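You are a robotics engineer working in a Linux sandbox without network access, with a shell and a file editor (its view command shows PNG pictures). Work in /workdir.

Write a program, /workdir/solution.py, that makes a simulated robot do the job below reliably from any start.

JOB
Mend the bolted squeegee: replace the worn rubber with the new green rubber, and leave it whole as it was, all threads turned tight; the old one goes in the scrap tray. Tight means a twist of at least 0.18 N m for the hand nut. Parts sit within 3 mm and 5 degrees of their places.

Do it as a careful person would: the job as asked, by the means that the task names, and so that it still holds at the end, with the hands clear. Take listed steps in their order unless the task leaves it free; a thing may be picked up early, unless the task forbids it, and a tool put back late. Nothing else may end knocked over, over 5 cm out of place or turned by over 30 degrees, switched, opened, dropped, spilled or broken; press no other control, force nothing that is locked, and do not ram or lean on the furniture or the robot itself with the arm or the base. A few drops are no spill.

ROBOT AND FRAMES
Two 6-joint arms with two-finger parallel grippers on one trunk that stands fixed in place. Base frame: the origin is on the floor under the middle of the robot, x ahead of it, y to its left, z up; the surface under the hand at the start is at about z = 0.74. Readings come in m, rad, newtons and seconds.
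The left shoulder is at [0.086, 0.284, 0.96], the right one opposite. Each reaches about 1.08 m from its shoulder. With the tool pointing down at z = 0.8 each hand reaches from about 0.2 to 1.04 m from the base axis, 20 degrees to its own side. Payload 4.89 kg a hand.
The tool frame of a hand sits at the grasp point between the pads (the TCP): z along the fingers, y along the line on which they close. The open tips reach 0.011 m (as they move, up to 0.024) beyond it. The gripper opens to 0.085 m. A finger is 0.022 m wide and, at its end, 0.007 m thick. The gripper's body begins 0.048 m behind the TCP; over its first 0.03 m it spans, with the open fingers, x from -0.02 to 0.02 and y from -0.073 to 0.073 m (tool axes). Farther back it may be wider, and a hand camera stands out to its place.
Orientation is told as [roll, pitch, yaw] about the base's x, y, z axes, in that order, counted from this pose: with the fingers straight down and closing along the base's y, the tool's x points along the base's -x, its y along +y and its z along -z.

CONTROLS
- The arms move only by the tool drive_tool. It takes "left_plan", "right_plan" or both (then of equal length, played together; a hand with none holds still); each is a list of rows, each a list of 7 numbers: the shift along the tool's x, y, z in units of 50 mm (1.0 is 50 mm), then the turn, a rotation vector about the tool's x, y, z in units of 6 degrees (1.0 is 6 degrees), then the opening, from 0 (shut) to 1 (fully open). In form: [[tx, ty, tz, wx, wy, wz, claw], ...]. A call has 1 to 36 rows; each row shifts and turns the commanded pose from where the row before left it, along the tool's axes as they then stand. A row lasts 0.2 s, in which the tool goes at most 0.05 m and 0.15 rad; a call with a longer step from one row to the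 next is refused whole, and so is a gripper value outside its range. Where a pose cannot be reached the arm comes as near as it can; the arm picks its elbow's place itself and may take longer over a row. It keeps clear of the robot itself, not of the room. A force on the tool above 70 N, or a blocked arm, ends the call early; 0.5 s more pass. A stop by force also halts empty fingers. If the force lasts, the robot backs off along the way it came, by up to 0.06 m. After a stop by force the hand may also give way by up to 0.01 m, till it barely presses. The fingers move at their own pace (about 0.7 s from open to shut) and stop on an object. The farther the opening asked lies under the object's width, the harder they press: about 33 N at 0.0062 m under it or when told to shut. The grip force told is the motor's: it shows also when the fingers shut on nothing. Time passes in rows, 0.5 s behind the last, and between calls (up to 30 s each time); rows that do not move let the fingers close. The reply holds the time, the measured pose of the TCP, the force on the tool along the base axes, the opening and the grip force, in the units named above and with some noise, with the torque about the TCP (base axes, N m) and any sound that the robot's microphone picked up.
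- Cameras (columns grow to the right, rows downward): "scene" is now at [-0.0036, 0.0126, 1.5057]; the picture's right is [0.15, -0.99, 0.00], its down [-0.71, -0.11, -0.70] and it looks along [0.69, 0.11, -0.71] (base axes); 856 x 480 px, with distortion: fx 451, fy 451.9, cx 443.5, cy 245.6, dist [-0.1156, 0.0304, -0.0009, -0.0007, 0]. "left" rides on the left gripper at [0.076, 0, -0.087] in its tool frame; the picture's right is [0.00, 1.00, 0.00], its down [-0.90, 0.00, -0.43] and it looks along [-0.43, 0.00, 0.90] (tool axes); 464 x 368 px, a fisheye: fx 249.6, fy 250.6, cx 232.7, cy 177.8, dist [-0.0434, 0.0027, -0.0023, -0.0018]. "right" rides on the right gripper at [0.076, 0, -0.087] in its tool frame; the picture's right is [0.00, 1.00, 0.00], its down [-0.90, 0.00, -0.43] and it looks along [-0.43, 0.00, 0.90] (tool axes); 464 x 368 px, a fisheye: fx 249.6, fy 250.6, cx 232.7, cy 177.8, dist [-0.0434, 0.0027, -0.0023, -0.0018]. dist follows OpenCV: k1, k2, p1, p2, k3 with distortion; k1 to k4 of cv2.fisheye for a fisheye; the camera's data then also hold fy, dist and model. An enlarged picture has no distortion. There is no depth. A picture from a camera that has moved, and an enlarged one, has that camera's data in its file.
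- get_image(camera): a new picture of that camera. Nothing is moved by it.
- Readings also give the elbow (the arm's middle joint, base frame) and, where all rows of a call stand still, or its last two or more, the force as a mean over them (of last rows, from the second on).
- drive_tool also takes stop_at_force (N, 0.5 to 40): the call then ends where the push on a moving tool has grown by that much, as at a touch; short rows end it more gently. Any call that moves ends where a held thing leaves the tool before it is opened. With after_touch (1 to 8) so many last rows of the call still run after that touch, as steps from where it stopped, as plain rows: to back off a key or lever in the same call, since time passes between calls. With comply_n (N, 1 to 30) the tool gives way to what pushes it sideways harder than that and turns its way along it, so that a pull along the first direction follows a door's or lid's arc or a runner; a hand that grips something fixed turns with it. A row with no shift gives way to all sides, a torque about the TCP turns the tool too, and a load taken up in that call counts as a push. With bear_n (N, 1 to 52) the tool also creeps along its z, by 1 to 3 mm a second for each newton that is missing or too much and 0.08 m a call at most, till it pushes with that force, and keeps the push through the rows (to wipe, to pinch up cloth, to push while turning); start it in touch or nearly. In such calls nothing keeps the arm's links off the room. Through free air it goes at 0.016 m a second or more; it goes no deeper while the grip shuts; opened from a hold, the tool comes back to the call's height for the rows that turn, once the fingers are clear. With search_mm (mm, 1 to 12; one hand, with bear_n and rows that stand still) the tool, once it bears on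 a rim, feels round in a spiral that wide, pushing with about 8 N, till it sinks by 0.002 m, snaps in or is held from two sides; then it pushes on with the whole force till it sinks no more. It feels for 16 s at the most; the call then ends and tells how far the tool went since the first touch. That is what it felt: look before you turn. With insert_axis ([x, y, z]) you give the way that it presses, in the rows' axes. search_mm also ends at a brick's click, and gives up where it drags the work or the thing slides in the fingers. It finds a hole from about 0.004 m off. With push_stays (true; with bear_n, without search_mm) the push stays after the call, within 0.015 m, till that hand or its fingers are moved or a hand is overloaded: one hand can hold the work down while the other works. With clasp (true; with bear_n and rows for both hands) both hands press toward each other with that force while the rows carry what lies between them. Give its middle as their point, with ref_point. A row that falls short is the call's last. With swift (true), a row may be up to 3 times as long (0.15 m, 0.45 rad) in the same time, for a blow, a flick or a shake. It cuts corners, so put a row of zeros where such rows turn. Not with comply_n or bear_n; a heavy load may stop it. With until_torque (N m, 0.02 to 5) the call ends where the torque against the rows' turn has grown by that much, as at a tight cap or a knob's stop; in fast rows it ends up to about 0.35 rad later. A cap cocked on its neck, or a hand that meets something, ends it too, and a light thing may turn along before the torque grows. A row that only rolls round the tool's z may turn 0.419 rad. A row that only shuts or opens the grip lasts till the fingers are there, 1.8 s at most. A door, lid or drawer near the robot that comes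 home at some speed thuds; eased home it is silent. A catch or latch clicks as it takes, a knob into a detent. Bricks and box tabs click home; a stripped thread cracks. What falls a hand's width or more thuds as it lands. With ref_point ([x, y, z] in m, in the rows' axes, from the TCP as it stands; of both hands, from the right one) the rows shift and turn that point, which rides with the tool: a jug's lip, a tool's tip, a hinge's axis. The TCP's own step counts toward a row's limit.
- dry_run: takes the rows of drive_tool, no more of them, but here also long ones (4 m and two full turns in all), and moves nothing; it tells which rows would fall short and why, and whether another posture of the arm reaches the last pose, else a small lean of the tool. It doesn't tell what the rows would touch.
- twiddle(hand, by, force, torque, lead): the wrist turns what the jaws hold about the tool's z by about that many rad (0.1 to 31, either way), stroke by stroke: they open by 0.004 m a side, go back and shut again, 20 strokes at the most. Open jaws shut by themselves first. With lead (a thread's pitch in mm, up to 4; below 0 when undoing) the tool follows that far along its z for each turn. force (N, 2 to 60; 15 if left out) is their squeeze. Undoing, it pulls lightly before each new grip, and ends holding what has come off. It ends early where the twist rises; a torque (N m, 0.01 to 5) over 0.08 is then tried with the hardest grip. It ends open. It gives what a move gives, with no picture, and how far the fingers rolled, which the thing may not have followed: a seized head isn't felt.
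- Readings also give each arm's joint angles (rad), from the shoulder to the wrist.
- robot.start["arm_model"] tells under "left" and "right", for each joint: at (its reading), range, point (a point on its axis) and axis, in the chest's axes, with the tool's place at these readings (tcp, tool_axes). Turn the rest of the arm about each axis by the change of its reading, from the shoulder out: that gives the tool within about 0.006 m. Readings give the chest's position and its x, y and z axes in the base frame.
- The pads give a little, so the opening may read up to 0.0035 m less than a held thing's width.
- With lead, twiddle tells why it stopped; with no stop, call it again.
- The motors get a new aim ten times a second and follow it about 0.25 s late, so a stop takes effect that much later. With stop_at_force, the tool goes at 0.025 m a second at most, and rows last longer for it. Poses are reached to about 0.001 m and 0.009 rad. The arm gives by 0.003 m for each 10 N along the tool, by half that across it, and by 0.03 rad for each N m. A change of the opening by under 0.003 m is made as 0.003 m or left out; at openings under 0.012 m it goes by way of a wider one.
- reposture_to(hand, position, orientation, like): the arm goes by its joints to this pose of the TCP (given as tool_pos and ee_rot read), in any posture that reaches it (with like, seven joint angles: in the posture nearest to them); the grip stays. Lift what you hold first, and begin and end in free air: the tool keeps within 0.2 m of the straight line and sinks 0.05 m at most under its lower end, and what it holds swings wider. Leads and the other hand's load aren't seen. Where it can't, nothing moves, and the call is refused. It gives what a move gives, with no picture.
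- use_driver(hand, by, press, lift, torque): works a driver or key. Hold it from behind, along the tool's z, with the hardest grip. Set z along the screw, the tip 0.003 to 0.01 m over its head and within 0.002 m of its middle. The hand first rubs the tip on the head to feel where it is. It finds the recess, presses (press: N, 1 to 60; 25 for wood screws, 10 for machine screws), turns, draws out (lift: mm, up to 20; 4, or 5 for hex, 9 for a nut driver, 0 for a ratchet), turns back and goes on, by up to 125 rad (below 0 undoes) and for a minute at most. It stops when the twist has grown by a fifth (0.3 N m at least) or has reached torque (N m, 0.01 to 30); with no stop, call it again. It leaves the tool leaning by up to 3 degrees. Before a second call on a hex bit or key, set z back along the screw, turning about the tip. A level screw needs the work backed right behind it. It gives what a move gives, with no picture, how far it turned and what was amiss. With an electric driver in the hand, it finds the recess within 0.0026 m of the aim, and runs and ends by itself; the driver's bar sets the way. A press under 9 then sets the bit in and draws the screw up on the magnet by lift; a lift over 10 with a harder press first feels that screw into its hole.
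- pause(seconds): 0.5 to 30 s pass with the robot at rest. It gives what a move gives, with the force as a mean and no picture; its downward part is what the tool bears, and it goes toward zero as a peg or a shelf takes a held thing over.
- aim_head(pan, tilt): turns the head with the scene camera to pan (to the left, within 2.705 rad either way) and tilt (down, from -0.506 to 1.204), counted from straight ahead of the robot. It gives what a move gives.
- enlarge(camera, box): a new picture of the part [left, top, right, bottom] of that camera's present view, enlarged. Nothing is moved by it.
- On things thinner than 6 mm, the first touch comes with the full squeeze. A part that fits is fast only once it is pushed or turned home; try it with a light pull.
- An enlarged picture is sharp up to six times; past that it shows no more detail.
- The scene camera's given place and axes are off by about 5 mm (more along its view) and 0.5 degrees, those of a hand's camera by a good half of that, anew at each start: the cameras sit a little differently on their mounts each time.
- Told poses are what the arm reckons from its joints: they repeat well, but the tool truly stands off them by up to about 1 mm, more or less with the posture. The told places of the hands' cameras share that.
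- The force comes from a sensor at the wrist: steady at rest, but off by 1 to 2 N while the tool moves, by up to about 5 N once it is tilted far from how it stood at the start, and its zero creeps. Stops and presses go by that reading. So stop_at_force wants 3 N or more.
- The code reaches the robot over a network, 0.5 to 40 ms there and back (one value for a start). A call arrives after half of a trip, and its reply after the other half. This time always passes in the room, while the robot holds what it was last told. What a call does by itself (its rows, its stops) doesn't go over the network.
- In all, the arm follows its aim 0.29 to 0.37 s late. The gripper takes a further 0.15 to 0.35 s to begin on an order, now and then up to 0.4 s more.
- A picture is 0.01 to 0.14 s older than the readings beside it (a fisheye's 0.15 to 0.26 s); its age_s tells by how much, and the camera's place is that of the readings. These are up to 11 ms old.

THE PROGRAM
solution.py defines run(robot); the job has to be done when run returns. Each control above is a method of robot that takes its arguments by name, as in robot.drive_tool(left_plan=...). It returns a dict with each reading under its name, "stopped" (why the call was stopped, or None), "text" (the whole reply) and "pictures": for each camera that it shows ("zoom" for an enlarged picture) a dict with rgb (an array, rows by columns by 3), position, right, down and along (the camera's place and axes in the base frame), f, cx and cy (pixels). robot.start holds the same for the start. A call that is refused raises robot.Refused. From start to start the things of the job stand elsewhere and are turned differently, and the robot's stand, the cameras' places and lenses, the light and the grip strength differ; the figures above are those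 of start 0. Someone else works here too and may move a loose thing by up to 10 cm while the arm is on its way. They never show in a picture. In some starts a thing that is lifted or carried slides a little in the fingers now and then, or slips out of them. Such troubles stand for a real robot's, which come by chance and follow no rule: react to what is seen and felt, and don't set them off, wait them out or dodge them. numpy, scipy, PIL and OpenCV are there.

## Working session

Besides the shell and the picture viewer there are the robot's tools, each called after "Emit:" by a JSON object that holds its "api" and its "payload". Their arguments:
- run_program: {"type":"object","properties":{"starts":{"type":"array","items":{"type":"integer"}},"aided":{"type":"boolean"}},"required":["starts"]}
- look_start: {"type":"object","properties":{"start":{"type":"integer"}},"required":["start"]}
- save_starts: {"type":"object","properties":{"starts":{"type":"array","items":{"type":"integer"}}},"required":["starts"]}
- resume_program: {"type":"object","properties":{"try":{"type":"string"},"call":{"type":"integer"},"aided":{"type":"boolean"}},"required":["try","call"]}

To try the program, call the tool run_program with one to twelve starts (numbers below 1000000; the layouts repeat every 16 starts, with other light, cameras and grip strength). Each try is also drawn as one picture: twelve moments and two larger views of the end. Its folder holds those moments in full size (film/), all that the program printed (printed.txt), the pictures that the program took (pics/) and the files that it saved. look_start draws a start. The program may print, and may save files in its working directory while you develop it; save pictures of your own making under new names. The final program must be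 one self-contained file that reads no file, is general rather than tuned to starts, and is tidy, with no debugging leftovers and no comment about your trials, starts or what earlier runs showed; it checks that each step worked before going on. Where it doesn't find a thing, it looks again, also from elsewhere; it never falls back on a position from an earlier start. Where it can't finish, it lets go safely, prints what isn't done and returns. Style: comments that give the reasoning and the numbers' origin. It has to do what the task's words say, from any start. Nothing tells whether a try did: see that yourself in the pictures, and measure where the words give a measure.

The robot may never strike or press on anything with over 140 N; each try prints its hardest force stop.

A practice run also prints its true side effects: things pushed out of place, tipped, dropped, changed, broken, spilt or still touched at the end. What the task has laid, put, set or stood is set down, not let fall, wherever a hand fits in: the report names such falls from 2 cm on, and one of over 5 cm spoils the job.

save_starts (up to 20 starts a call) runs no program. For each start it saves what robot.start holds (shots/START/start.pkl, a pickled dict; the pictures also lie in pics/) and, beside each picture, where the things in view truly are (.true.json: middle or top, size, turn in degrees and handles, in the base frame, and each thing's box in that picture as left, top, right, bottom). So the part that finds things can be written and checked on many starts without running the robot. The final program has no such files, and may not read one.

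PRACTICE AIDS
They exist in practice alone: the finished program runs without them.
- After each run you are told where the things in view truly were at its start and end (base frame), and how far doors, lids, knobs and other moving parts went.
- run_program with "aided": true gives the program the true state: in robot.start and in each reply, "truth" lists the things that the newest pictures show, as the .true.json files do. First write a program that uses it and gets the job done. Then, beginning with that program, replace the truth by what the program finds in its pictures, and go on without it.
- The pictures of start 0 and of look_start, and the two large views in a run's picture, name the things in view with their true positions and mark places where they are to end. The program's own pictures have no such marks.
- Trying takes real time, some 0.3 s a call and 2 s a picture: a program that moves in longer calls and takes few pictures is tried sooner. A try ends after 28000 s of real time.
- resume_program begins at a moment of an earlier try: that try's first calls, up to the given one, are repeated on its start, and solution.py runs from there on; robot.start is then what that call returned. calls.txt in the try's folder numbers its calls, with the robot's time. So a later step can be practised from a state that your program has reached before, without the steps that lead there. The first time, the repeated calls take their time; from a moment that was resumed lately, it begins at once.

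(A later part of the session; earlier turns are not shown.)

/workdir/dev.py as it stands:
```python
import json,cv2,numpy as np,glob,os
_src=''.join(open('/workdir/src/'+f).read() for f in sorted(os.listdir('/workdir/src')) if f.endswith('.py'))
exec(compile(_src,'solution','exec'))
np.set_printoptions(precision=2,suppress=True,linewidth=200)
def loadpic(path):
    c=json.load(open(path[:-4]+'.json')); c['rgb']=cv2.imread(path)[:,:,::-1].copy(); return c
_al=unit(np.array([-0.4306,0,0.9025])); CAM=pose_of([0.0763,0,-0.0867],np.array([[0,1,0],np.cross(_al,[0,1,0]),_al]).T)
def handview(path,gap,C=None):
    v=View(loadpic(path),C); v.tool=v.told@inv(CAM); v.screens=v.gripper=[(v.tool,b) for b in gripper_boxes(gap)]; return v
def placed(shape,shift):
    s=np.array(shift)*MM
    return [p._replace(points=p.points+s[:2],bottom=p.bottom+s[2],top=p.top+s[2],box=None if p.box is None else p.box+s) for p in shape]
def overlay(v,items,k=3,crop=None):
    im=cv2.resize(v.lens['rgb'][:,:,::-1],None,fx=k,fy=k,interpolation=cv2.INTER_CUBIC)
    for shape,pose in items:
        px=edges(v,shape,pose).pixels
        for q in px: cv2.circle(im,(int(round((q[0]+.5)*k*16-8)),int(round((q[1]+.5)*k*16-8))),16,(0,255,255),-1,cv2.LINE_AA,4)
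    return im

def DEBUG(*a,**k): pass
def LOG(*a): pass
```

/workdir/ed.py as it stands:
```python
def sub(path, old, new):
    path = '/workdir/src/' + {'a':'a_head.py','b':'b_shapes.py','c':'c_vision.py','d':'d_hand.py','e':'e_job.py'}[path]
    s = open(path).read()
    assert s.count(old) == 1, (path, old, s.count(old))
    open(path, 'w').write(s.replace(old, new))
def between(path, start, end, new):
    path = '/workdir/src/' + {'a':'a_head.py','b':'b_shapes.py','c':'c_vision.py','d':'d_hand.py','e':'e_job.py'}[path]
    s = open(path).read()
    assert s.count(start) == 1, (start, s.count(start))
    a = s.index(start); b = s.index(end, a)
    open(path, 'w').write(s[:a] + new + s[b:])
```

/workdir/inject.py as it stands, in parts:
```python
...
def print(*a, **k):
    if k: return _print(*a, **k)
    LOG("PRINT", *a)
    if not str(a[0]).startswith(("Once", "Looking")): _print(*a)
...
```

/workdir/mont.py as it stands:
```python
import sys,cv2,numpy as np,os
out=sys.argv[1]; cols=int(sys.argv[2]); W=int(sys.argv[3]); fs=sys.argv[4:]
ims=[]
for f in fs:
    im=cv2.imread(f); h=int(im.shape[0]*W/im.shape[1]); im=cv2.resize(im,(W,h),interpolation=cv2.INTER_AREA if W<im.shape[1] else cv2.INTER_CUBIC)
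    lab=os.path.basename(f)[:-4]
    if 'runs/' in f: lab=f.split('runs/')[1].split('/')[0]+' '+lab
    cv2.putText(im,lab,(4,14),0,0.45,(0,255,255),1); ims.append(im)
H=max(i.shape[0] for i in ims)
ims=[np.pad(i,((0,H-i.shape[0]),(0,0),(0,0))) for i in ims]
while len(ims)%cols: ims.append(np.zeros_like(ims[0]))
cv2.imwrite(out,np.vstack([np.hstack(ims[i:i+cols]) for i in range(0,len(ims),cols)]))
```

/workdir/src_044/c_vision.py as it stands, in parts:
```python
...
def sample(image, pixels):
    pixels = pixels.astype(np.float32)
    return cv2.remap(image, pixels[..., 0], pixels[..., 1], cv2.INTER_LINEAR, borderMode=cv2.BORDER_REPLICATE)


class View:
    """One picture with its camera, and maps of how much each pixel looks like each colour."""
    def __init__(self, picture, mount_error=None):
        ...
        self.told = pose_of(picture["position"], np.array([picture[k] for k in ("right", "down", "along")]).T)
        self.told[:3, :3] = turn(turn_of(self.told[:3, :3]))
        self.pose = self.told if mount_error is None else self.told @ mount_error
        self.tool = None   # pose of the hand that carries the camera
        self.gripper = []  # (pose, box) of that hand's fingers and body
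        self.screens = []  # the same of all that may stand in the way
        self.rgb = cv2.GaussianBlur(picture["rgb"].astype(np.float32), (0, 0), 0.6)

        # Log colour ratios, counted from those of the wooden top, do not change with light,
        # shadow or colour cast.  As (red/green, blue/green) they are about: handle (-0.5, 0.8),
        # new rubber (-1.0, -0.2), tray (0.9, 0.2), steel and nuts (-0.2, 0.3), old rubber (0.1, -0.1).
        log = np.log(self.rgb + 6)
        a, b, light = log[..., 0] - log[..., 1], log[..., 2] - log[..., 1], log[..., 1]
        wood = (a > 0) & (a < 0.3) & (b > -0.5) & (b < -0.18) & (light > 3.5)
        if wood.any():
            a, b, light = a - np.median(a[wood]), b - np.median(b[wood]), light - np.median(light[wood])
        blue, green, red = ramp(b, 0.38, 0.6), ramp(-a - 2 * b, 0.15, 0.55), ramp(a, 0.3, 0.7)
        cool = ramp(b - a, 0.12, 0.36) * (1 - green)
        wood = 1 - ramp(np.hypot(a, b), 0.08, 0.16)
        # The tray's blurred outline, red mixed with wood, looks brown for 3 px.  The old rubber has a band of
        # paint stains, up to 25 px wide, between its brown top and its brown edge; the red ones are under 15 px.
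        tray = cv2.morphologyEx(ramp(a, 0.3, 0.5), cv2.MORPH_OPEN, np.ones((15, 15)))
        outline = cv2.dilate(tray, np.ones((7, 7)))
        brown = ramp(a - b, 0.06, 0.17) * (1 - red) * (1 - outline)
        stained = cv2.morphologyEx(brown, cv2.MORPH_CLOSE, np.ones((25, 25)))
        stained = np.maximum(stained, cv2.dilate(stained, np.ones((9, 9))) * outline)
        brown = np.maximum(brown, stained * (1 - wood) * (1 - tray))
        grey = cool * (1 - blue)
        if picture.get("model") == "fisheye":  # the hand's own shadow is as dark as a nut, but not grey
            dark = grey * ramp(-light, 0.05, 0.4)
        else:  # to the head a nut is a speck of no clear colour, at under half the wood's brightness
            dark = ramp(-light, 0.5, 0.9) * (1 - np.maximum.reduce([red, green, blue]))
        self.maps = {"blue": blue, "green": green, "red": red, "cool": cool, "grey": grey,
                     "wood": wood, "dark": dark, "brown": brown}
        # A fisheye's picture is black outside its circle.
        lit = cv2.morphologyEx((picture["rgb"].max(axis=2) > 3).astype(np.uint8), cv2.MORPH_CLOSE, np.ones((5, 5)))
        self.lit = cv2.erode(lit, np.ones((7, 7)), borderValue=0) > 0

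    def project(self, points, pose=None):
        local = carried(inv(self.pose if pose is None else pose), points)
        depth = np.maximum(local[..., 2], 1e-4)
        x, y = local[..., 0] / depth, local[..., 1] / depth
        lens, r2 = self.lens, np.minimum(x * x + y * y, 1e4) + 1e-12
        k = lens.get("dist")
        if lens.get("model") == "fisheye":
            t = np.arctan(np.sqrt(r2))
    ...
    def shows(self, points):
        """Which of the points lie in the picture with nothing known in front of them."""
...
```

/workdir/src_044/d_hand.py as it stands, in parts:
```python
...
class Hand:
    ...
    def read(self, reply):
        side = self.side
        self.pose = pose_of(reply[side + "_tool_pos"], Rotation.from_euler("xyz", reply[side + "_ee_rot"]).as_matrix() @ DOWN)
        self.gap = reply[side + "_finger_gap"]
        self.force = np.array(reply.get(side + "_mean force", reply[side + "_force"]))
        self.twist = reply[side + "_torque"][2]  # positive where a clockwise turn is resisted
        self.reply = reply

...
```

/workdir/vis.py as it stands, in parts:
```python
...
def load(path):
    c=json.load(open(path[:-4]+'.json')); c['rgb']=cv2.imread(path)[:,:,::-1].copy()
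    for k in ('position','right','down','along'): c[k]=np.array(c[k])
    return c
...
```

Emit:
{"api": "run_program", "payload": {"starts": [62,63,64,65,66,67,68,69,70,71,72,73]}}

```text
start 62: the program ran to its end; ended at 1170 s after 577 calls; force stops 0; side effects: none; picture: runs/044_start62/film.png
truly, at the start (base frame, m): squeegee handle middle [0.888, 0.199, 0.758], turned -85.0 degrees; green rubber middle [0.805, 0.475, 0.765], turned -87.0 degrees; clamp bar middle [0.86, 0.197, 0.76], turned -85.0 degrees; hand nut middle [0.854, 0.272, 0.773], turned -85.0 degrees; hand nut middle [0.86, 0.197, 0.773], turned -85.0 degrees; hand nut middle [0.866, 0.122, 0.773], turned -85.0 degrees; worn rubber middle [0.849, 0.196, 0.751], turned -85.0 degrees; scrap tray top [0.843, -0.104, 0.744], turned -95.0 degrees; scrap tray middle [0.843, -0.104, 0.755], turned -95.0 degrees; spares board middle [0.805, 0.475, 0.75], turned -87.0 degrees; folded teal t-shirt middle [0.655, -0.529, 0.792], turned -90.0 degrees
truly, at the end (base frame, m): squeegee handle middle [0.895, 0.214, 0.758], turned -79.0 degrees; green rubber middle [0.856, 0.206, 0.751], turned -79.0 degrees; clamp bar middle [0.867, 0.209, 0.76], turned -79.0 degrees; hand nut middle [0.853, 0.282, 0.773], turned -70.0 degrees; hand nut middle [0.867, 0.208, 0.773], turned -74.0 degrees; hand nut middle [0.882, 0.135, 0.773], turned -75.0 degrees; worn rubber middle [0.842, -0.105, 0.748], turned -95.0 degrees; scrap tray top [0.843, -0.103, 0.744], turned -95.0 degrees; folded teal t-shirt middle [0.655, -0.529, 0.792], turned -90.0 degrees; folded teal t-shirt middle [0.662, -0.523, 0.771], turned -89.0 degrees; folded teal t-shirt middle [0.654, -0.531, 0.75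], turned -91.0 degrees; spares board middle [0.805, 0.475, 0.75], turned -87.0 degrees
Twist on the first nut: 0.31 N m.
Twist on the second nut: 0.32 N m.
Twist on the third nut: 0.32 N m.
The squeegee is mended.

start 63: the program ran to its end; ended at 1135 s after 606 calls; force stops 0; side effects: none; picture: runs/044_start63/film.png
truly, at the start (base frame, m): squeegee handle middle [0.815, 0.215, 0.758], turned -137.0 degrees; green rubber middle [0.848, 0.57, 0.765], turned -112.0 degrees; clamp bar middle [0.796, 0.236, 0.76], turned -137.0 degrees; hand nut middle [0.851, 0.287, 0.773], turned -137.0 degrees; hand nut middle [0.796, 0.236, 0.773], turned -137.0 degrees; hand nut middle [0.741, 0.184, 0.773], turned -137.0 degrees; worn rubber middle [0.788, 0.244, 0.751], turned -137.0 degrees; scrap tray top [0.9, -0.121, 0.744], turned -92.0 degrees
truly, at the end (base frame, m): squeegee handle middle [0.826, 0.21, 0.758], turned -137.0 degrees; green rubber middle [0.799, 0.24, 0.751], turned -137.0 degrees; clamp bar middle [0.807, 0.231, 0.76], turned -137.0 degrees; hand nut middle [0.861, 0.282, 0.773], turned 57.0 degrees; hand nut middle [0.806, 0.231, 0.773], turned 54.0 degrees; hand nut middle [0.752, 0.18, 0.773], turned 46.0 degrees; worn rubber middle [0.9, -0.125, 0.748], turned -92.0 degrees; scrap tray top [0.9, -0.121, 0.744], turned -92.0 degrees; folded teal t-shirt middle [0.655, -0.529, 0.792], turned -90.0 degrees; folded teal t-shirt middle [0.662, -0.523, 0.771], turned -89.0 degrees; folded teal t-shirt middle [0.654, -0.531, 0.75], turned -91.0 degrees; spares board middle [0.848, 0.57, 0.75], turned -112.0 degrees
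Once more: the worn rubber slipped out of the fingers.
Once more: the worn rubber was laid flat, to be taken squarely.
Twist on the first nut: 0.32 N m.
Twist on the second nut: 0.34 N m.
Twist on the third nut: 0.38 N m.
The squeegee is mended.

start 64: the program ran to its end; ended at 1087 s after 573 calls; force stops 0; side effects: none; picture: runs/044_start64/film.png
truly, at the start (base frame, m): squeegee handle middle [0.73, 0.096, 0.758], turned -135.0 degrees; green rubber middle [0.863, 0.429, 0.765], turned -108.0 degrees; clamp bar middle [0.71, 0.116, 0.76], turned -135.0 degrees; hand nut middle [0.762, 0.169, 0.773], turned -135.0 degrees; hand nut middle [0.71, 0.116, 0.773], turned -135.0 degrees; hand nut middle [0.657, 0.063, 0.773], turned -135.0 degrees; worn rubber middle [0.702, 0.124, 0.751], turned -135.0 degrees; scrap tray top [0.841, -0.184, 0.744], turned -84.0 degrees; spares board middle [0.863, 0.429, 0.75], turned -108.0 degrees; scrap tray middle [0.841, -0.184, 0.755], turned -84.0 degrees; squeegee leaflet middle [1.084, 0.142, 0.873], turned -92.0 degrees
truly, at the end (base frame, m): squeegee handle middle [0.74, 0.089, 0.758], turned -132.0 degrees; green rubber middle [0.711, 0.116, 0.751], turned -132.0 degrees; clamp bar middle [0.719, 0.108, 0.76], turned -132.0 degrees; hand nut middle [0.769, 0.164, 0.773], turned 75.0 degrees; hand nut middle [0.719, 0.108, 0.773], turned 54.0 degrees; hand nut middle [0.669, 0.052, 0.773], turned 59.0 degrees; worn rubber middle [0.841, -0.186, 0.748], turned -84.0 degrees; scrap tray top [0.841, -0.184, 0.744], turned -84.0 degrees; folded teal t-shirt middle [0.655, -0.579, 0.792], turned -90.0 degrees; folded teal t-shirt middle [0.662, -0.573, 0.771], turned -89.0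 degrees; folded teal t-shirt middle [0.654, -0.581, 0.75], turned -91.0 degrees; spares board middle [0.864, 0.429, 0.75], turned -108.0 degrees
Once more: the clamp bar slipped out of the fingers.
Twist on the first nut: 0.32 N m.
Twist on the second nut: 0.36 N m.
Twist on the third nut: 0.35 N m.
The squeegee is mended.

start 65: the program ran to its end; ended at 1177 s after 610 calls; force stops 0; side effects: none; picture: runs/044_start65/film.png
truly, at the start (base frame, m): squeegee handle middle [0.904, 0.218, 0.758], turned -98.0 degrees; green rubber middle [0.911, 0.569, 0.765], turned -123.0 degrees; clamp bar middle [0.876, 0.222, 0.76], turned -98.0 degrees; hand nut middle [0.886, 0.297, 0.773], turned -98.0 degrees; hand nut middle [0.876, 0.222, 0.773], turned -98.0 degrees; hand nut middle [0.866, 0.148, 0.773], turned -98.0 degrees; worn rubber middle [0.865, 0.224, 0.751], turned -98.0 degrees; scrap tray top [0.97, -0.127, 0.744], turned -90.0 degrees; spares board middle [0.911, 0.569, 0.75], turned -123.0 degrees
truly, at the end (base frame, m): squeegee handle middle [0.922, 0.222, 0.758], turned -95.0 degrees; green rubber middle [0.883, 0.225, 0.751], turned -95.0 degrees; clamp bar middle [0.894, 0.225, 0.76], turned -95.0 degrees; hand nut middle [0.901, 0.299, 0.773], turned 89.0 degrees; hand nut middle [0.894, 0.225, 0.773], turned 83.0 degrees; hand nut middle [0.887, 0.15, 0.773], turned -75.0 degrees; worn rubber middle [0.975, -0.13, 0.748], turned -90.0 degrees; scrap tray top [0.97, -0.127, 0.744], turned -90.0 degrees; folded teal t-shirt middle [0.755, -0.529, 0.792], turned -90.0 degrees; folded teal t-shirt middle [0.762, -0.523, 0.771], turned -89.0 degrees; folded teal t-shirt middle [0.754, -0.531, 0.75], turned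 -91.0 degrees
Once more: the clamp bar slipped out of the fingers.
Twist on the first nut: 0.34 N m.
Twist on the second nut: 0.35 N m.
Twist on the third nut: 0.32 N m.
The squeegee is mended.

start 66: the program ran to its end; ended at 1122 s after 560 calls; force stops 0; side effects: none; picture: runs/044_start66/film.png
truly, at the start (base frame, m): squeegee handle middle [0.828, 0.097, 0.758], turned -140.0 degrees; green rubber middle [0.984, 0.442, 0.765], turned -103.0 degrees; clamp bar middle [0.809, 0.119, 0.76], turned -140.0 degrees; hand nut middle [0.867, 0.167, 0.773], turned -140.0 degrees; hand nut middle [0.809, 0.119, 0.773], turned -140.0 degrees; hand nut middle [0.752, 0.07, 0.773], turned -140.0 degrees; worn rubber middle [0.802, 0.127, 0.751], turned -140.0 degrees; scrap tray top [0.912, -0.209, 0.744], turned -93.0 degrees
truly, at the end (base frame, m): squeegee handle middle [0.829, 0.097, 0.758], turned -137.0 degrees; green rubber middle [0.802, 0.126, 0.751], turned -137.0 degrees; clamp bar middle [0.81, 0.118, 0.76], turned -136.0 degrees; hand nut middle [0.864, 0.169, 0.773], turned 55.0 degrees; hand nut middle [0.81, 0.118, 0.773], turned 52.0 degrees; hand nut middle [0.755, 0.067, 0.773], turned 49.0 degrees; worn rubber middle [0.913, -0.21, 0.748], turned -93.0 degrees; scrap tray top [0.912, -0.209, 0.744], turned -93.0 degrees; folded teal t-shirt middle [0.755, -0.629, 0.792], turned -90.0 degrees; folded teal t-shirt middle [0.762, -0.623, 0.771], turned -89.0 degrees; folded teal t-shirt middle [0.754, -0.631, 0.75], turned -91.0 degrees
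Twist on the first nut: 0.32 N m.
Twist on the second nut: 0.30 N m.
Twist on the third nut: 0.34 N m.
The squeegee is mended.

start 67: the program ran to its end; ended at 1268 s after 648 calls; force stops 0; side effects: none; picture: runs/044_start67/film.png
truly, at the start (base frame, m): squeegee handle middle [0.915, 0.25, 0.758], turned -73.0 degrees; green rubber middle [0.872, 0.538, 0.765], turned -72.0 degrees; clamp bar middle [0.887, 0.242, 0.76], turned -73.0 degrees; hand nut middle [0.865, 0.314, 0.773], turned -73.0 degrees; hand nut middle [0.887, 0.242, 0.773], turned -73.0 degrees; hand nut middle [0.909, 0.17, 0.773], turned -73.0 degrees; worn rubber middle [0.877, 0.239, 0.751], turned -73.0 degrees; scrap tray top [0.886, -0.069, 0.744], turned -101.0 degrees; spares board middle [0.872, 0.538, 0.75], turned -72.0 degrees
truly, at the end (base frame, m): squeegee handle middle [0.925, 0.258, 0.758], turned -66.0 degrees; green rubber middle [0.888, 0.242, 0.751], turned -66.0 degrees; clamp bar middle [0.898, 0.247, 0.76], turned -66.0 degrees; hand nut middle [0.868, 0.315, 0.773], turned 18.0 degrees; hand nut middle [0.899, 0.247, 0.773], turned -60.0 degrees; hand nut middle [0.929, 0.178, 0.773], turned -51.0 degrees; worn rubber middle [0.884, -0.072, 0.748], turned -100.0 degrees; scrap tray top [0.886, -0.069, 0.744], turned -101.0 degrees; folded teal t-shirt middle [0.705, -0.529, 0.792], turned -90.0 degrees; folded teal t-shirt middle [0.712, -0.523, 0.771], turned -89.0 degrees; folded teal t-shirt middle [0.704, -0.531, 0.75], turned -91.0 degrees; spares board middle [0.872, 0.538, 0.75], turned -72.0 degrees
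Once more: the first nut slipped out of the fingers.
Looking for the first nut.
Turning over the first nut.
Turning over the first nut.
Once more: the worn rubber slipped out of the fingers.
Twist on the first nut: 0.32 N m.
Twist on the second nut: 0.30 N m.
Twist on the third nut: 0.31 N m.
The squeegee is mended.

start 68: the program ran to its end; ended at 1150 s after 585 calls; force stops 0; side effects: none; picture: runs/044_start68/film.png
truly, at the start (base frame, m): squeegee handle middle [0.775, 0.12, 0.758], turned -123.0 degrees; green rubber middle [0.847, 0.402, 0.765], turned -108.0 degrees; clamp bar middle [0.751, 0.136, 0.76], turned -123.0 degrees; hand nut middle [0.793, 0.198, 0.773], turned -123.0 degrees; hand nut middle [0.751, 0.136, 0.773], turned -123.0 degrees; hand nut middle [0.71, 0.073, 0.773], turned -123.0 degrees; worn rubber middle [0.742, 0.142, 0.751], turned -123.0 degrees; scrap tray top [0.825, -0.242, 0.744], turned -96.0 degrees; scrap tray middle [0.825, -0.242, 0.755], turned -96.0 degrees; spares board middle [0.847, 0.402, 0.75], turned -108.0 degrees
truly, at the end (base frame, m): squeegee handle middle [0.787, 0.116, 0.758], turned -123.0 degrees; green rubber middle [0.755, 0.138, 0.751], turned -123.0 degrees; clamp bar middle [0.764, 0.132, 0.76], turned -123.0 degrees; hand nut middle [0.805, 0.194, 0.773], turned 72.0 degrees; hand nut middle [0.764, 0.131, 0.773], turned 131.0 degrees; hand nut middle [0.723, 0.069, 0.773], turned 66.0 degrees; worn rubber middle [0.825, -0.246, 0.748], turned -96.0 degrees; scrap tray top [0.825, -0.242, 0.744], turned -96.0 degrees; folded teal t-shirt middle [0.655, -0.629, 0.792], turned -90.0 degrees; folded teal t-shirt middle [0.662, -0.623, 0.771], turned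 -89.0 degrees; folded teal t-shirt middle [0.654, -0.631, 0.75], turned -91.0 degrees; spares board middle [0.847, 0.402, 0.75], turned -108.0 degrees
Twist on the first nut: 0.31 N m.
Looking for the second nut.
Twist on the second nut: 0.31 N m.
Twist on the third nut: 0.34 N m.
The squeegee is mended.

start 69: the program ran to its end; ended at 1094 s after 566 calls; force stops 0; side effects: none; picture: runs/044_start69/film.png
truly, at the start (base frame, m): squeegee handle middle [0.697, 0.201, 0.758], turned -136.0 degrees; green rubber middle [0.834, 0.498, 0.765], turned -76.0 degrees; clamp bar middle [0.677, 0.222, 0.76], turned -136.0 degrees; hand nut middle [0.731, 0.274, 0.773], turned -136.0 degrees; hand nut middle [0.677, 0.222, 0.773], turned -136.0 degrees; hand nut middle [0.623, 0.17, 0.773], turned -136.0 degrees; worn rubber middle [0.669, 0.23, 0.751], turned -136.0 degrees; scrap tray top [0.835, -0.116, 0.744], turned -88.0 degrees; spares board middle [0.834, 0.498, 0.75], turned -76.0 degrees; scrap tray middle [0.835, -0.116, 0.755], turned -88.0 degrees
truly, at the end (base frame, m): squeegee handle middle [0.698, 0.201, 0.758], turned -135.0 degrees; green rubber middle [0.67, 0.229, 0.751], turned -135.0 degrees; clamp bar middle [0.678, 0.221, 0.76], turned -135.0 degrees; hand nut middle [0.732, 0.274, 0.773], turned 43.0 degrees; hand nut middle [0.678, 0.221, 0.773], turned 41.0 degrees; hand nut middle [0.625, 0.168, 0.773], turned 43.0 degrees; worn rubber middle [0.836, -0.118, 0.748], turned -89.0 degrees; scrap tray top [0.835, -0.116, 0.744], turned -88.0 degrees; folded teal t-shirt middle [0.655, -0.529, 0.792], turned -90.0 degrees; folded teal t-shirt middle [0.662, -0.523, 0.771], turned -89.0 degrees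; folded teal t-shirt middle [0.654, -0.531, 0.75], turned -91.0 degrees; spares board middle [0.834, 0.498, 0.75], turned -76.0 degrees
Twist on the first nut: 0.34 N m.
Twist on the second nut: 0.31 N m.
Twist on the third nut: 0.36 N m.
The squeegee is mended.

start 70: the program ran to its end; ended at 561 s after 289 calls; force stops 0; side effects: none; picture: runs/044_start70/film.png
truly, at the start (base frame, m): squeegee handle middle [0.762, 0.251, 0.758], turned -109.0 degrees; green rubber middle [0.871, 0.565, 0.765], turned -78.0 degrees; clamp bar middle [0.735, 0.26, 0.76], turned -109.0 degrees; hand nut middle [0.759, 0.331, 0.773], turned -109.0 degrees; hand nut middle [0.735, 0.26, 0.773], turned -109.0 degrees; hand nut middle [0.711, 0.189, 0.773], turned -109.0 degrees; worn rubber middle [0.724, 0.263, 0.751], turned -109.0 degrees; scrap tray top [0.88, -0.066, 0.744], turned -71.0 degrees; spares board middle [0.871, 0.565, 0.75], turned -78.0 degrees
truly, at the end (base frame, m): squeegee handle middle [0.763, 0.255, 0.758], turned -108.0 degrees; green rubber middle [0.871, 0.565, 0.765], turned -78.0 degrees; clamp bar middle [0.651, 0.471, 0.745], turned -90.0 degrees; hand nut middle [0.56, 0.33, 0.748], turned 56.0 degrees; hand nut middle [0.56, 0.25, 0.748], turned 59.0 degrees; hand nut middle [0.56, 0.17, 0.748], turned 56.0 degrees; worn rubber middle [0.649, 0.0, 0.744], turned -90.0 degrees; scrap tray top [0.88, -0.066, 0.744], turned -71.0 degrees; folded teal t-shirt middle [0.705, -0.479, 0.792], turned -90.0 degrees; folded teal t-shirt middle [0.712, -0.473, 0.771], turned -89.0 degrees; folded teal t-shirt middle [0.704, -0.481, 0.75], turned -91.0 degrees; spares board middle [0.871, 0.565, 0.75], turned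 -78.0 degrees
Looking for the worn rubber.
Looking for the worn rubber.
Looking for the worn rubber.
Looking for the worn rubber.
Looking for the worn rubber.
Looking for the worn rubber.
Looking for the worn rubber.
Looking for the worn rubber.
Looking for the worn rubber.
Looking for the worn rubber.
Stopped: cannot make out the worn rubber.
Not done: put the worn rubber in the scrap tray; put on the green rubber; put on the clamp bar; put on and tighten the first nut; put on and tighten the second nut; put on and tighten the third nut; take the hands away.

start 71: the program ran to its end; ended at 1128 s after 576 calls; force stops 0; side effects: none; picture: runs/044_start71/film.png
truly, at the start (base frame, m): squeegee handle middle [0.837, 0.044, 0.758], turned -109.0 degrees; green rubber middle [0.908, 0.365, 0.765], turned -87.0 degrees; clamp bar middle [0.81, 0.053, 0.76], turned -109.0 degrees; hand nut middle [0.834, 0.124, 0.773], turned -109.0 degrees; hand nut middle [0.81, 0.053, 0.773], turned -109.0 degrees; hand nut middle [0.786, -0.018, 0.773], turned -109.0 degrees; worn rubber middle [0.8, 0.057, 0.751], turned -109.0 degrees; scrap tray top [0.982, -0.309, 0.744], turned -83.0 degrees; spares board middle [0.908, 0.365, 0.75], turned -87.0 degrees
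truly, at the end (base frame, m): squeegee handle middle [0.84, 0.049, 0.758], turned -99.0 degrees; green rubber middle [0.801, 0.055, 0.751], turned -99.0 degrees; clamp bar middle [0.812, 0.054, 0.76], turned -99.0 degrees; hand nut middle [0.824, 0.128, 0.773], turned 94.0 degrees; hand nut middle [0.812, 0.054, 0.773], turned -75.0 degrees; hand nut middle [0.8, -0.02, 0.773], turned -81.0 degrees; worn rubber middle [0.983, -0.314, 0.748], turned -83.0 degrees; scrap tray top [0.982, -0.309, 0.744], turned -83.0 degrees; folded teal t-shirt middle [0.755, -0.679, 0.792], turned -90.0 degrees; folded teal t-shirt middle [0.762, -0.673, 0.771], turned -89.0 degrees; folded teal t-shirt middle [0.754, -0.681, 0.75], turned -91.0 degrees
Twist on the first nut: 0.30 N m.
Twist on the second nut: 0.39 N m.
Twist on the third nut: 0.26 N m.
The squeegee is mended.

start 72: the program ran to its end; ended at 1244 s after 620 calls; force stops 0; side effects: none; picture: runs/044_start72/film.png
truly, at the start (base frame, m): squeegee handle middle [0.901, 0.208, 0.758], turned -64.0 degrees; green rubber middle [0.983, 0.509, 0.765], turned -106.0 degrees; clamp bar middle [0.876, 0.195, 0.76], turned -64.0 degrees; hand nut middle [0.842, 0.263, 0.773], turned -64.0 degrees; hand nut middle [0.876, 0.195, 0.773], turned -64.0 degrees; hand nut middle [0.909, 0.128, 0.773], turned -64.0 degrees; worn rubber middle [0.866, 0.191, 0.751], turned -64.0 degrees; scrap tray top [0.995, -0.092, 0.744], turned -105.0 degrees
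truly, at the end (base frame, m): squeegee handle middle [0.905, 0.218, 0.758], turned -62.0 degrees; green rubber middle [0.871, 0.2, 0.751], turned -62.0 degrees; clamp bar middle [0.881, 0.205, 0.76], turned -62.0 degrees; hand nut middle [0.845, 0.271, 0.773], turned -76.0 degrees; hand nut middle [0.88, 0.205, 0.773], turned -55.0 degrees; hand nut middle [0.916, 0.139, 0.773], turned 47.0 degrees; worn rubber middle [1.002, -0.094, 0.748], turned -104.0 degrees; scrap tray top [0.99, -0.09, 0.744], turned -103.0 degrees; folded teal t-shirt middle [0.805, -0.529, 0.792], turned -90.0 degrees; folded teal t-shirt middle [0.812, -0.523, 0.771], turned -89.0 degrees; folded teal t-shirt middle [0.804, -0.531, 0.75], turned -91.0 degrees
Twist on the first nut: 0.30 N m.
Twist on the second nut: 0.33 N m.
Looking for the third nut.
Once more: the third nut has shifted in the fingers.
Twist on the third nut: 0.33 N m.
The squeegee is mended.

start 73: the program ran to its end; ended at 1195 s after 605 calls; force stops 0; side effects: none; picture: runs/044_start73/film.png
truly, at the start (base frame, m): squeegee handle middle [0.733, 0.15, 0.758], turned -97.0 degrees; green rubber middle [0.94, 0.481, 0.765], turned -100.0 degrees; clamp bar middle [0.705, 0.154, 0.76], turned -97.0 degrees; hand nut middle [0.714, 0.228, 0.773], turned -97.0 degrees; hand nut middle [0.705, 0.154, 0.773], turned -97.0 degrees; hand nut middle [0.695, 0.079, 0.773], turned -97.0 degrees; worn rubber middle [0.694, 0.155, 0.751], turned -97.0 degrees; scrap tray top [0.939, -0.134, 0.744], turned -101.0 degrees
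truly, at the end (base frame, m): squeegee handle middle [0.746, 0.154, 0.758], turned -94.0 degrees; green rubber middle [0.707, 0.157, 0.751], turned -94.0 degrees; clamp bar middle [0.716, 0.156, 0.76], turned -94.0 degrees; hand nut middle [0.722, 0.231, 0.773], turned 92.0 degrees; hand nut middle [0.717, 0.156, 0.773], turned -96.0 degrees; hand nut middle [0.712, 0.081, 0.773], turned 169.0 degrees; worn rubber middle [0.939, -0.137, 0.748], turned -101.0 degrees; scrap tray top [0.939, -0.134, 0.744], turned -101.0 degrees; folded teal t-shirt middle [0.705, -0.579, 0.792], turned -90.0 degrees; folded teal t-shirt middle [0.712, -0.573, 0.771], turned -89.0 degrees; folded teal t-shirt middle [0.704, -0.581, 0.75], turned -91.0 degrees
Looking for the scrap tray.
Twist on the first nut: 0.34 N m.
Twist on the second nut: 0.34 N m.
Once more: the fingers did not close on the third nut.
Looking for the third nut.
Twist on the third nut: 0.32 N m.
The squeegee is mended.
```

```bash
cd /workdir; d=runs/044_start70/pics; ls $d/*right.png $d/*scene.png | sort -V | awk -F/ '{printf "%s ", $4}'; python mont.py tmp/a.png 3 464 $(ls $d/*right.png | sort -V | sed -n 2,7p)
```

```text
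000_right.png 000_scene.png 006_scene.png 246_right.png 250_right.png 253_right.png 257_right.png 260_right.png 266_scene.png 269_right.png 274_scene.png 277_right.png 282_scene.png 285_right.png 290_scene.png 293_right.png 298_scene.png 301_right.png 306_scene.png 309_right.png 314_scene.png 317_right.png 322_scene.png 
```

View /workdir/tmp/a.png

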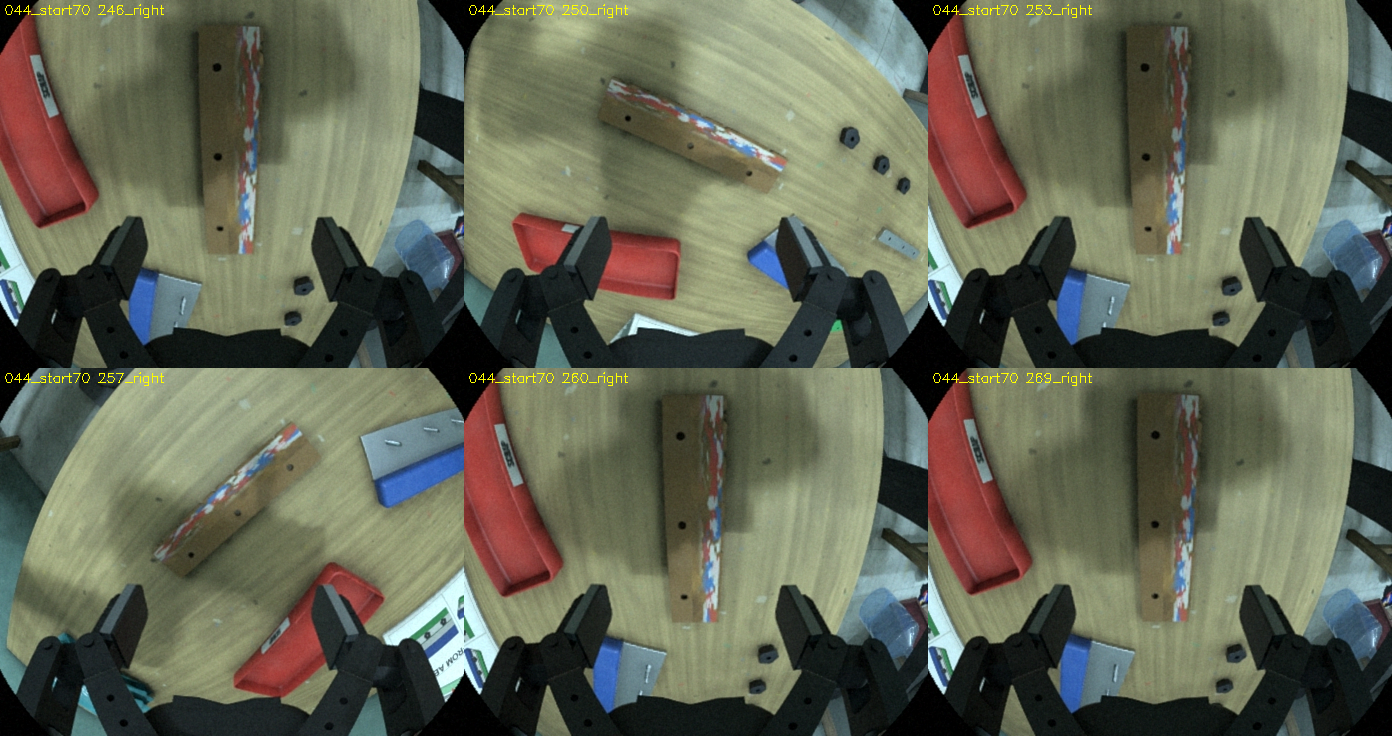

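```bash
cd /workdir; cat > t28.py <<'E'
exec(open('dev.py').read())
def ab(path):
    rgb=cv2.GaussianBlur(cv2.imread(path)[:,:,::-1].astype(np.float32),(0,0),0.6)
    log=np.log(rgb+6); return log[...,0]-log[...,1], log[...,2]-log[...,1], log[...,1]
def old(a,b,l):
    w=(a>0)&(a<0.3)&(b>-0.5)&(b<-0.18)&(l>3.5)
    return np.array([np.median(a[w]),np.median(b[w]),np.median(l[w]),w.mean()])
def mode(a,b,l):
    ok=l>3.5
    H,ea,eb=np.histogram2d(a[ok],b[ok],(40,40),((-0.3,0.5),(-0.8,0.0)))
    H=cv2.GaussianBlur(H,(0,0),1); i,j=np.unravel_index(H.argmax(),H.shape)
    return np.array([ea[i]+.01,eb[j]+.01])
if __name__=='__main__':
    p='runs/044_start70/pics/246_right.png'; print(old(*ab(p)),mode(*ab(p)))
    rows={'left':[],'right':[],'scene':[]}
    for d in sorted(glob.glob('runs/0[234]*_start*')):
        for cam in rows:
            fs=sorted(glob.glob(f'{d}/pics/*_{cam}.png'),key=lambda f:int(f.split('/')[-1].split('_')[0]))
            if len(fs)>1: x=ab(fs[1]); rows[cam].append((d,*mode(*x),*old(*x)))
    for cam,r in rows.items():
        v=np.array([x[1:] for x in r]); print(cam,len(v),'min',v.min(0),'max',v.max(0),'mean',v.mean(0),'sd',v.std(0))
        print([ (r[i][0][5:],np.round(v[i,:4],2).tolist()) for i in np.argsort(-norm(v[:,:2]-v[:,2:4],axis=1))[:4]])
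E
python t28.py
```

```text
[ 0.04 -0.32  4.3   0.06] [-0.05 -0.25]
left 160 min [ 0.07 -0.43  0.06 -0.43  4.69  0.39] max [ 0.23 -0.23  0.23 -0.24  5.21  0.67] mean [ 0.14 -0.33  0.14 -0.33  4.91  0.55] sd [0.03 0.04 0.03 0.04 0.1  0.04]
[('021_start40', [0.13, -0.33, 0.12, -0.31]), ('044_start71', [0.19, -0.41, 0.18, -0.39]), ('020_start26', [0.13, -0.41, 0.13, -0.39]), ('020_start24', [0.17, -0.39, 0.16, -0.37])]
right 128 min [-0.05 -0.43  0.04 -0.42  4.3   0.06] max [ 0.23 -0.25  0.22 -0.26  5.2   0.7 ] mean [ 0.14 -0.33  0.14 -0.33  4.92  0.6 ] sd [0.04 0.04 0.04 0.04 0.12 0.05]
[('044_start70', [-0.05, -0.25, 0.04, -0.32]), ('040_start60', [0.13, -0.27, 0.14, -0.31]), ('036_start44', [0.15, -0.33, 0.15, -0.36]), ('021_start32', [0.19, -0.43, 0.18, -0.41])]
scene 160 min [-0.29 -0.41  0.08 -0.4   4.27  0.18] max [ 0.23 -0.01  0.22 -0.27  4.93  0.38] mean [-0.07 -0.17  0.15 -0.34  4.64  0.29] sd [0.17 0.13 0.03 0.04 0.09 0.06]
[('020_start27', [-0.25, -0.01, 0.11, -0.29]), ('020_start30', [-0.29, -0.01, 0.08, -0.28]), ('044_start67', [-0.21, -0.07, 0.15, -0.34]), ('023_start5', [-0.29, -0.01, 0.08, -0.27])]
```

```bash
cd /workdir; python - <<'E'
from ed import *
sub('c', '''        # Log colour ratios, counted''', '''        # A fisheye's picture is black outside its circle.
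        lit = cv2.morphologyEx((picture["rgb"].max(axis=2) > 3).astype(np.uint8), cv2.MORPH_CLOSE, np.ones((5, 5)))
        self.lit = cv2.erode(lit, np.ones((7, 7)), borderValue=0) > 0

        # Log colour ratios, counted''')
sub('c', '''"wood": wood, "dark": dark, "brown": brown}
        # A fisheye's picture is black outside its circle.
        lit = cv2.morphologyEx((picture["rgb"].max(axis=2) > 3).astype(np.uint8), cv2.MORPH_CLOSE, np.ones((5, 5)))
        self.lit = cv2.erode(lit, np.ones((7, 7)), borderValue=0) > 0
''', '''"wood": wood, "dark": dark, "brown": brown}

    def wood_colour(self, colours):
        """The commonest colour where the table's middle is in view, then the median of all pixels like it."""
        middle = np.array([[x, y, 0.74] for x in np.linspace(0.55, 0.95, 21) for y in np.linspace(-0.3, 0.6, 31)])
        samples = sample(colours, self.project(middle[self.shows(middle)])[None])[0]
        samples = samples[samples[:, 2] >= np.median(samples[:, 2]) - 0.5]  # leaves out the black fingers
        alike = norm(samples[:, None, :2] - samples[:, :2], axis=-1) < 0.06
        typical = np.median(samples[alike[alike.sum(axis=1).argmax()]], axis=0)
        # Grain, figure and shadow spread the wood's colour by this much.
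        return np.median(colours[np.all(np.abs(colours - typical) < [0.15, 0.16, 1.4], axis=-1)], axis=0)
''')
between('c', '        a, b, light = log[..., 0] - log[..., 1]', '        blue, green, red = ramp', '''        colours = np.dstack([log[..., 0] - log[..., 1], log[..., 2] - log[..., 1], log[..., 1]])
        a, b, light = np.moveaxis(colours - self.wood_colour(colours), -1, 0)
''')
E
cat > t29.py <<'E'
exec(open('t28.py').read().split("if __name__")[0])
import random, sys
from multiprocessing import Pool
def one(f):
    pic=loadpic(f); v=View(pic); x=ab(f); c=np.dstack(x)
    return np.concatenate([v.wood_colour(c), old(*x)[:3]])
fs=[f for pat in sys.argv[1:] for f in glob.glob(pat) if '/000_' not in f or 'shots' in f]
random.seed(0); random.shuffle(fs); fs=fs[:3000]
with Pool(4) as p: r=np.array(p.map(one,fs))
d=r[:,:3]-r[:,3:]
print(len(fs),'mean',d.mean(0),'sd',d.std(0))
for i in np.argsort(-norm(d*[1,1,.2],axis=1))[:22]:
    if 'start70' not in fs[i]: print(fs[i],r[i])
print([(fs[i][-14:],r[i]) for i in range(len(fs)) if 'start70' in fs[i] and 'right' in fs[i]][:3])
E
nproc; time python t29.py 'runs/04[04]*/pics/*.png' 'runs/03[6789]*/pics/*.png'
```

```text
2
3000 mean [-0.    0.   -0.01] sd [0.02 0.03 0.12]
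runs/037_start0/pics/375_left.png [-0.03 -0.04  3.66  0.13 -0.32  4.82]
runs/040_start52/pics/302_right.png [-0.11 -0.09  3.36  0.06 -0.26  4.88]
runs/038_start0/pics/438_left.png [-0.02 -0.05  3.67  0.13 -0.31  4.85]
runs/037_start0/pics/429_left.png [-0.03 -0.05  3.76  0.13 -0.32  4.83]
runs/037_start0/pics/342_left.png [-0.03 -0.05  3.8   0.13 -0.32  4.87]
runs/044_start64/pics/308_right.png [-0.06 -0.11  3.53  0.1  -0.29  4.97]
runs/044_start69/pics/551_left.png [-0.02 -0.04  3.66  0.11 -0.29  4.89]
runs/044_start64/pics/290_right.png [-0.05 -0.11  3.44  0.1  -0.3   4.86]
runs/039_start0/pics/111_left.png [-0.01 -0.06  3.65  0.13 -0.29  4.9 ]
runs/038_start0/pics/110_left.png [-0.01 -0.06  3.65  0.13 -0.3   4.89]
runs/037_start0/pics/111_left.png [-0.01 -0.07  3.64  0.13 -0.29  4.9 ]
runs/044_start68/pics/387_left.png [ 0.   -0.09  3.73  0.15 -0.34  4.81]
runs/040_start61/pics/493_left.png [-0.   -0.09  3.79  0.13 -0.36  4.85]
runs/040_start55/pics/278_right.png [-0.07 -0.15  3.33  0.09 -0.31  4.73]
runs/037_start0/pics/438_left.png [-0.02 -0.05  3.73  0.13 -0.31  4.69]
runs/044_start69/pics/468_left.png [-0.03 -0.04  3.79  0.11 -0.28  4.89]
runs/044_start68/pics/391_left.png [ 0.02 -0.1   3.65  0.15 -0.34  4.8 ]
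runs/036_start48/pics/827_left.png [-0.04 -0.04  3.86  0.09 -0.28  5.01]
runs/044_start64/pics/304_right.png [-0.02 -0.13  3.51  0.1  -0.3   4.95]
runs/036_start48/pics/1100_left.png [-0.04 -0.04  3.87  0.09 -0.28  5.02]
runs/036_start48/pics/491_left.png [-0.05 -0.03  3.95  0.08 -0.28  5.04]
runs/036_start48/pics/630_left.png [-0.04 -0.04  3.83  0.09 -0.27  4.95]
[('/260_right.png', array([-0.05, -0.25,  4.91,  0.04, -0.32,  4.34])), ('/317_right.png', array([-0.05, -0.25,  4.93,  0.04, -0.32,  4.38])), ('/250_right.png', array([-0.05, -0.25,  5.06,  0.05, -0.31,  4.58]))]
real	2m4.481s
user	3m58.012s
sys	0m4.558s
```

Emit:
{"api": "save_starts", "payload": {"starts": [1000,1001,1002,1003,1004,1005,1006,1007,1008,1009,1010,1011,1012,1013,1014,1015,1016,1017,1018,1019]}}

```text
shots/1000: start.pkl, pics/000_scene.true.json, pics/000_right.true.json, pics/000_left.true.json
shots/1001: start.pkl, pics/000_scene.true.json, pics/000_right.true.json, pics/000_left.true.json
shots/1002: start.pkl, pics/000_scene.true.json, pics/000_right.true.json, pics/000_left.true.json
shots/1003: start.pkl, pics/000_scene.true.json, pics/000_right.true.json, pics/000_left.true.json
shots/1004: start.pkl, pics/000_scene.true.json, pics/000_right.true.json, pics/000_left.true.json
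shots/1005: start.pkl, pics/000_scene.true.json, pics/000_right.true.json, pics/000_left.true.json
shots/1006: start.pkl, pics/000_scene.true.json, pics/000_right.true.json, pics/000_left.true.json
shots/1007: start.pkl, pics/000_scene.true.json, pics/000_right.true.json, pics/000_left.true.json
shots/1008: start.pkl, pics/000_scene.true.json, pics/000_right.true.json, pics/000_left.true.json
shots/1009: start.pkl, pics/000_scene.true.json, pics/000_right.true.json, pics/000_left.true.json
shots/1010: start.pkl, pics/000_scene.true.json, pics/000_right.true.json, pics/000_left.true.json
shots/1011: start.pkl, pics/000_scene.true.json, pics/000_right.true.json, pics/000_left.true.json
shots/1012: start.pkl, pics/000_scene.true.json, pics/000_right.true.json, pics/000_left.true.json
shots/1013: start.pkl, pics/000_scene.true.json, pics/000_right.true.json, pics/000_left.true.json
shots/1014: start.pkl, pics/000_scene.true.json, pics/000_right.true.json, pics/000_left.true.json
shots/1015: start.pkl, pics/000_scene.true.json, pics/000_right.true.json, pics/000_left.true.json
shots/1016: start.pkl, pics/000_scene.true.json, pics/000_right.true.json, pics/000_left.true.json
shots/1017: start.pkl, pics/000_scene.true.json, pics/000_right.true.json, pics/000_left.true.json
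shots/1018: start.pkl, pics/000_scene.true.json, pics/000_right.true.json, pics/000_left.true.json
shots/1019: start.pkl, pics/000_scene.true.json, pics/000_right.true.json, pics/000_left.true.json
```

```bash
cd /workdir; cat > t30.py <<'E'
exec(open('t28.py').read().split("if __name__")[0])
import random, pickle
from multiprocessing import Pool
def one(f):
    raw=cv2.imread(f)[:,:,::-1]; rgb=cv2.GaussianBlur(raw.astype(np.float32),(0,0),0.6)
    return f, rgb[::12,::12].reshape(-1,3), old(*ab(f))[:3]
fs=[f for pat in ('runs/04[04]*/pics/*.png','runs/03[6789]*/pics/*.png','runs/02[01]*/pics/*.png') for f in glob.glob(pat) if '/000_' not in f and 'start70' not in f]
random.seed(0); random.shuffle(fs)
fs=[f for f in fs if 'scene' in f]+[f for f in fs if 'right' in f][:600]+[f for f in fs if 'left' in f][:1800]
with Pool(2) as p: r=p.map(one,fs)
pickle.dump(r,open('tmp/cols.pkl','wb')); print(len(r))
E
python t30.py
cat > t31.py <<'E'
import pickle, numpy as np, cv2
from numpy.linalg import norm
r=pickle.load(open('tmp/cols.pkl','rb'))
def est(rgb,sig,pw,bw):
    log=np.log(rgb+6); a,b,l=log[:,0]-log[:,1],log[:,2]-log[:,1],log[:,1]
    w=rgb[:,1]**pw*np.exp(-((a-.14)**2+(b+.33)**2)/2/sig**2)
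    H,ea,eb=np.histogram2d(a,b,60,((-0.46,0.74),(-0.93,0.27)),weights=w)
    H=cv2.GaussianBlur(H,(0,0),bw); i,j=np.unravel_index(H.argmax(),H.shape)
    return np.array([ea[i]+.01,eb[j]+.01])
casts=[(0,0),(-.2,.1),(.2,-.1),(-.2,-.2),(.2,.2),(.15,-.2),(-.15,.2)]
for sig,pw,bw in ((.3,1,2),(.3,2,2),(.2,1,2),(.2,2,2),(.25,1.5,2),(.2,1,1),(.15,1,2)):
    out=[]
    for c in casts:
        bad={'scene':0,'hand':0}
        for f,rgb,o in r[::1]:
            e=est(np.minimum(255,rgb*np.exp([c[0],0,c[1]])),sig,pw,bw)
            if norm(e-o[:2]-np.array(c)*.95)>0.09: bad['scene' if 'scene' in f else 'hand']+=1
        out.append(f"{bad['scene']}/{bad['hand']}")
    print(sig,pw,bw,out,flush=True)
print(sum('scene' in f for f,_,_ in r))
E
time python t31.py
```

```text
2493
0.3 1 2 ['9/2', '0/1', '61/14', '22/7', '1/4', '65/23', '0/1']
0.3 2 2 ['17/3', '0/1', '67/20', '31/10', '4/10', '69/53', '0/1']
0.2 1 2 ['0/1', '0/0', '59/17', '10/4', '0/3', '69/98', '0/0']
0.2 2 2 ['1/1', '0/0', '64/40', '20/4', '0/14', '70/177', '0/0']
0.25 1.5 2 ['4/2', '0/0', '60/16', '22/5', '0/5', '69/48', '0/0']
0.2 1 1 ['0/1', '0/0', '52/31', '2/2', '0/2', '63/101', '0/0']
0.15 1 2 ['0/0', '0/1', '58/100', '4/4', '0/9', '70/399', '0/1']
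93
real	0m33.623s
user	0m33.642s
sys	0m0.060s
```

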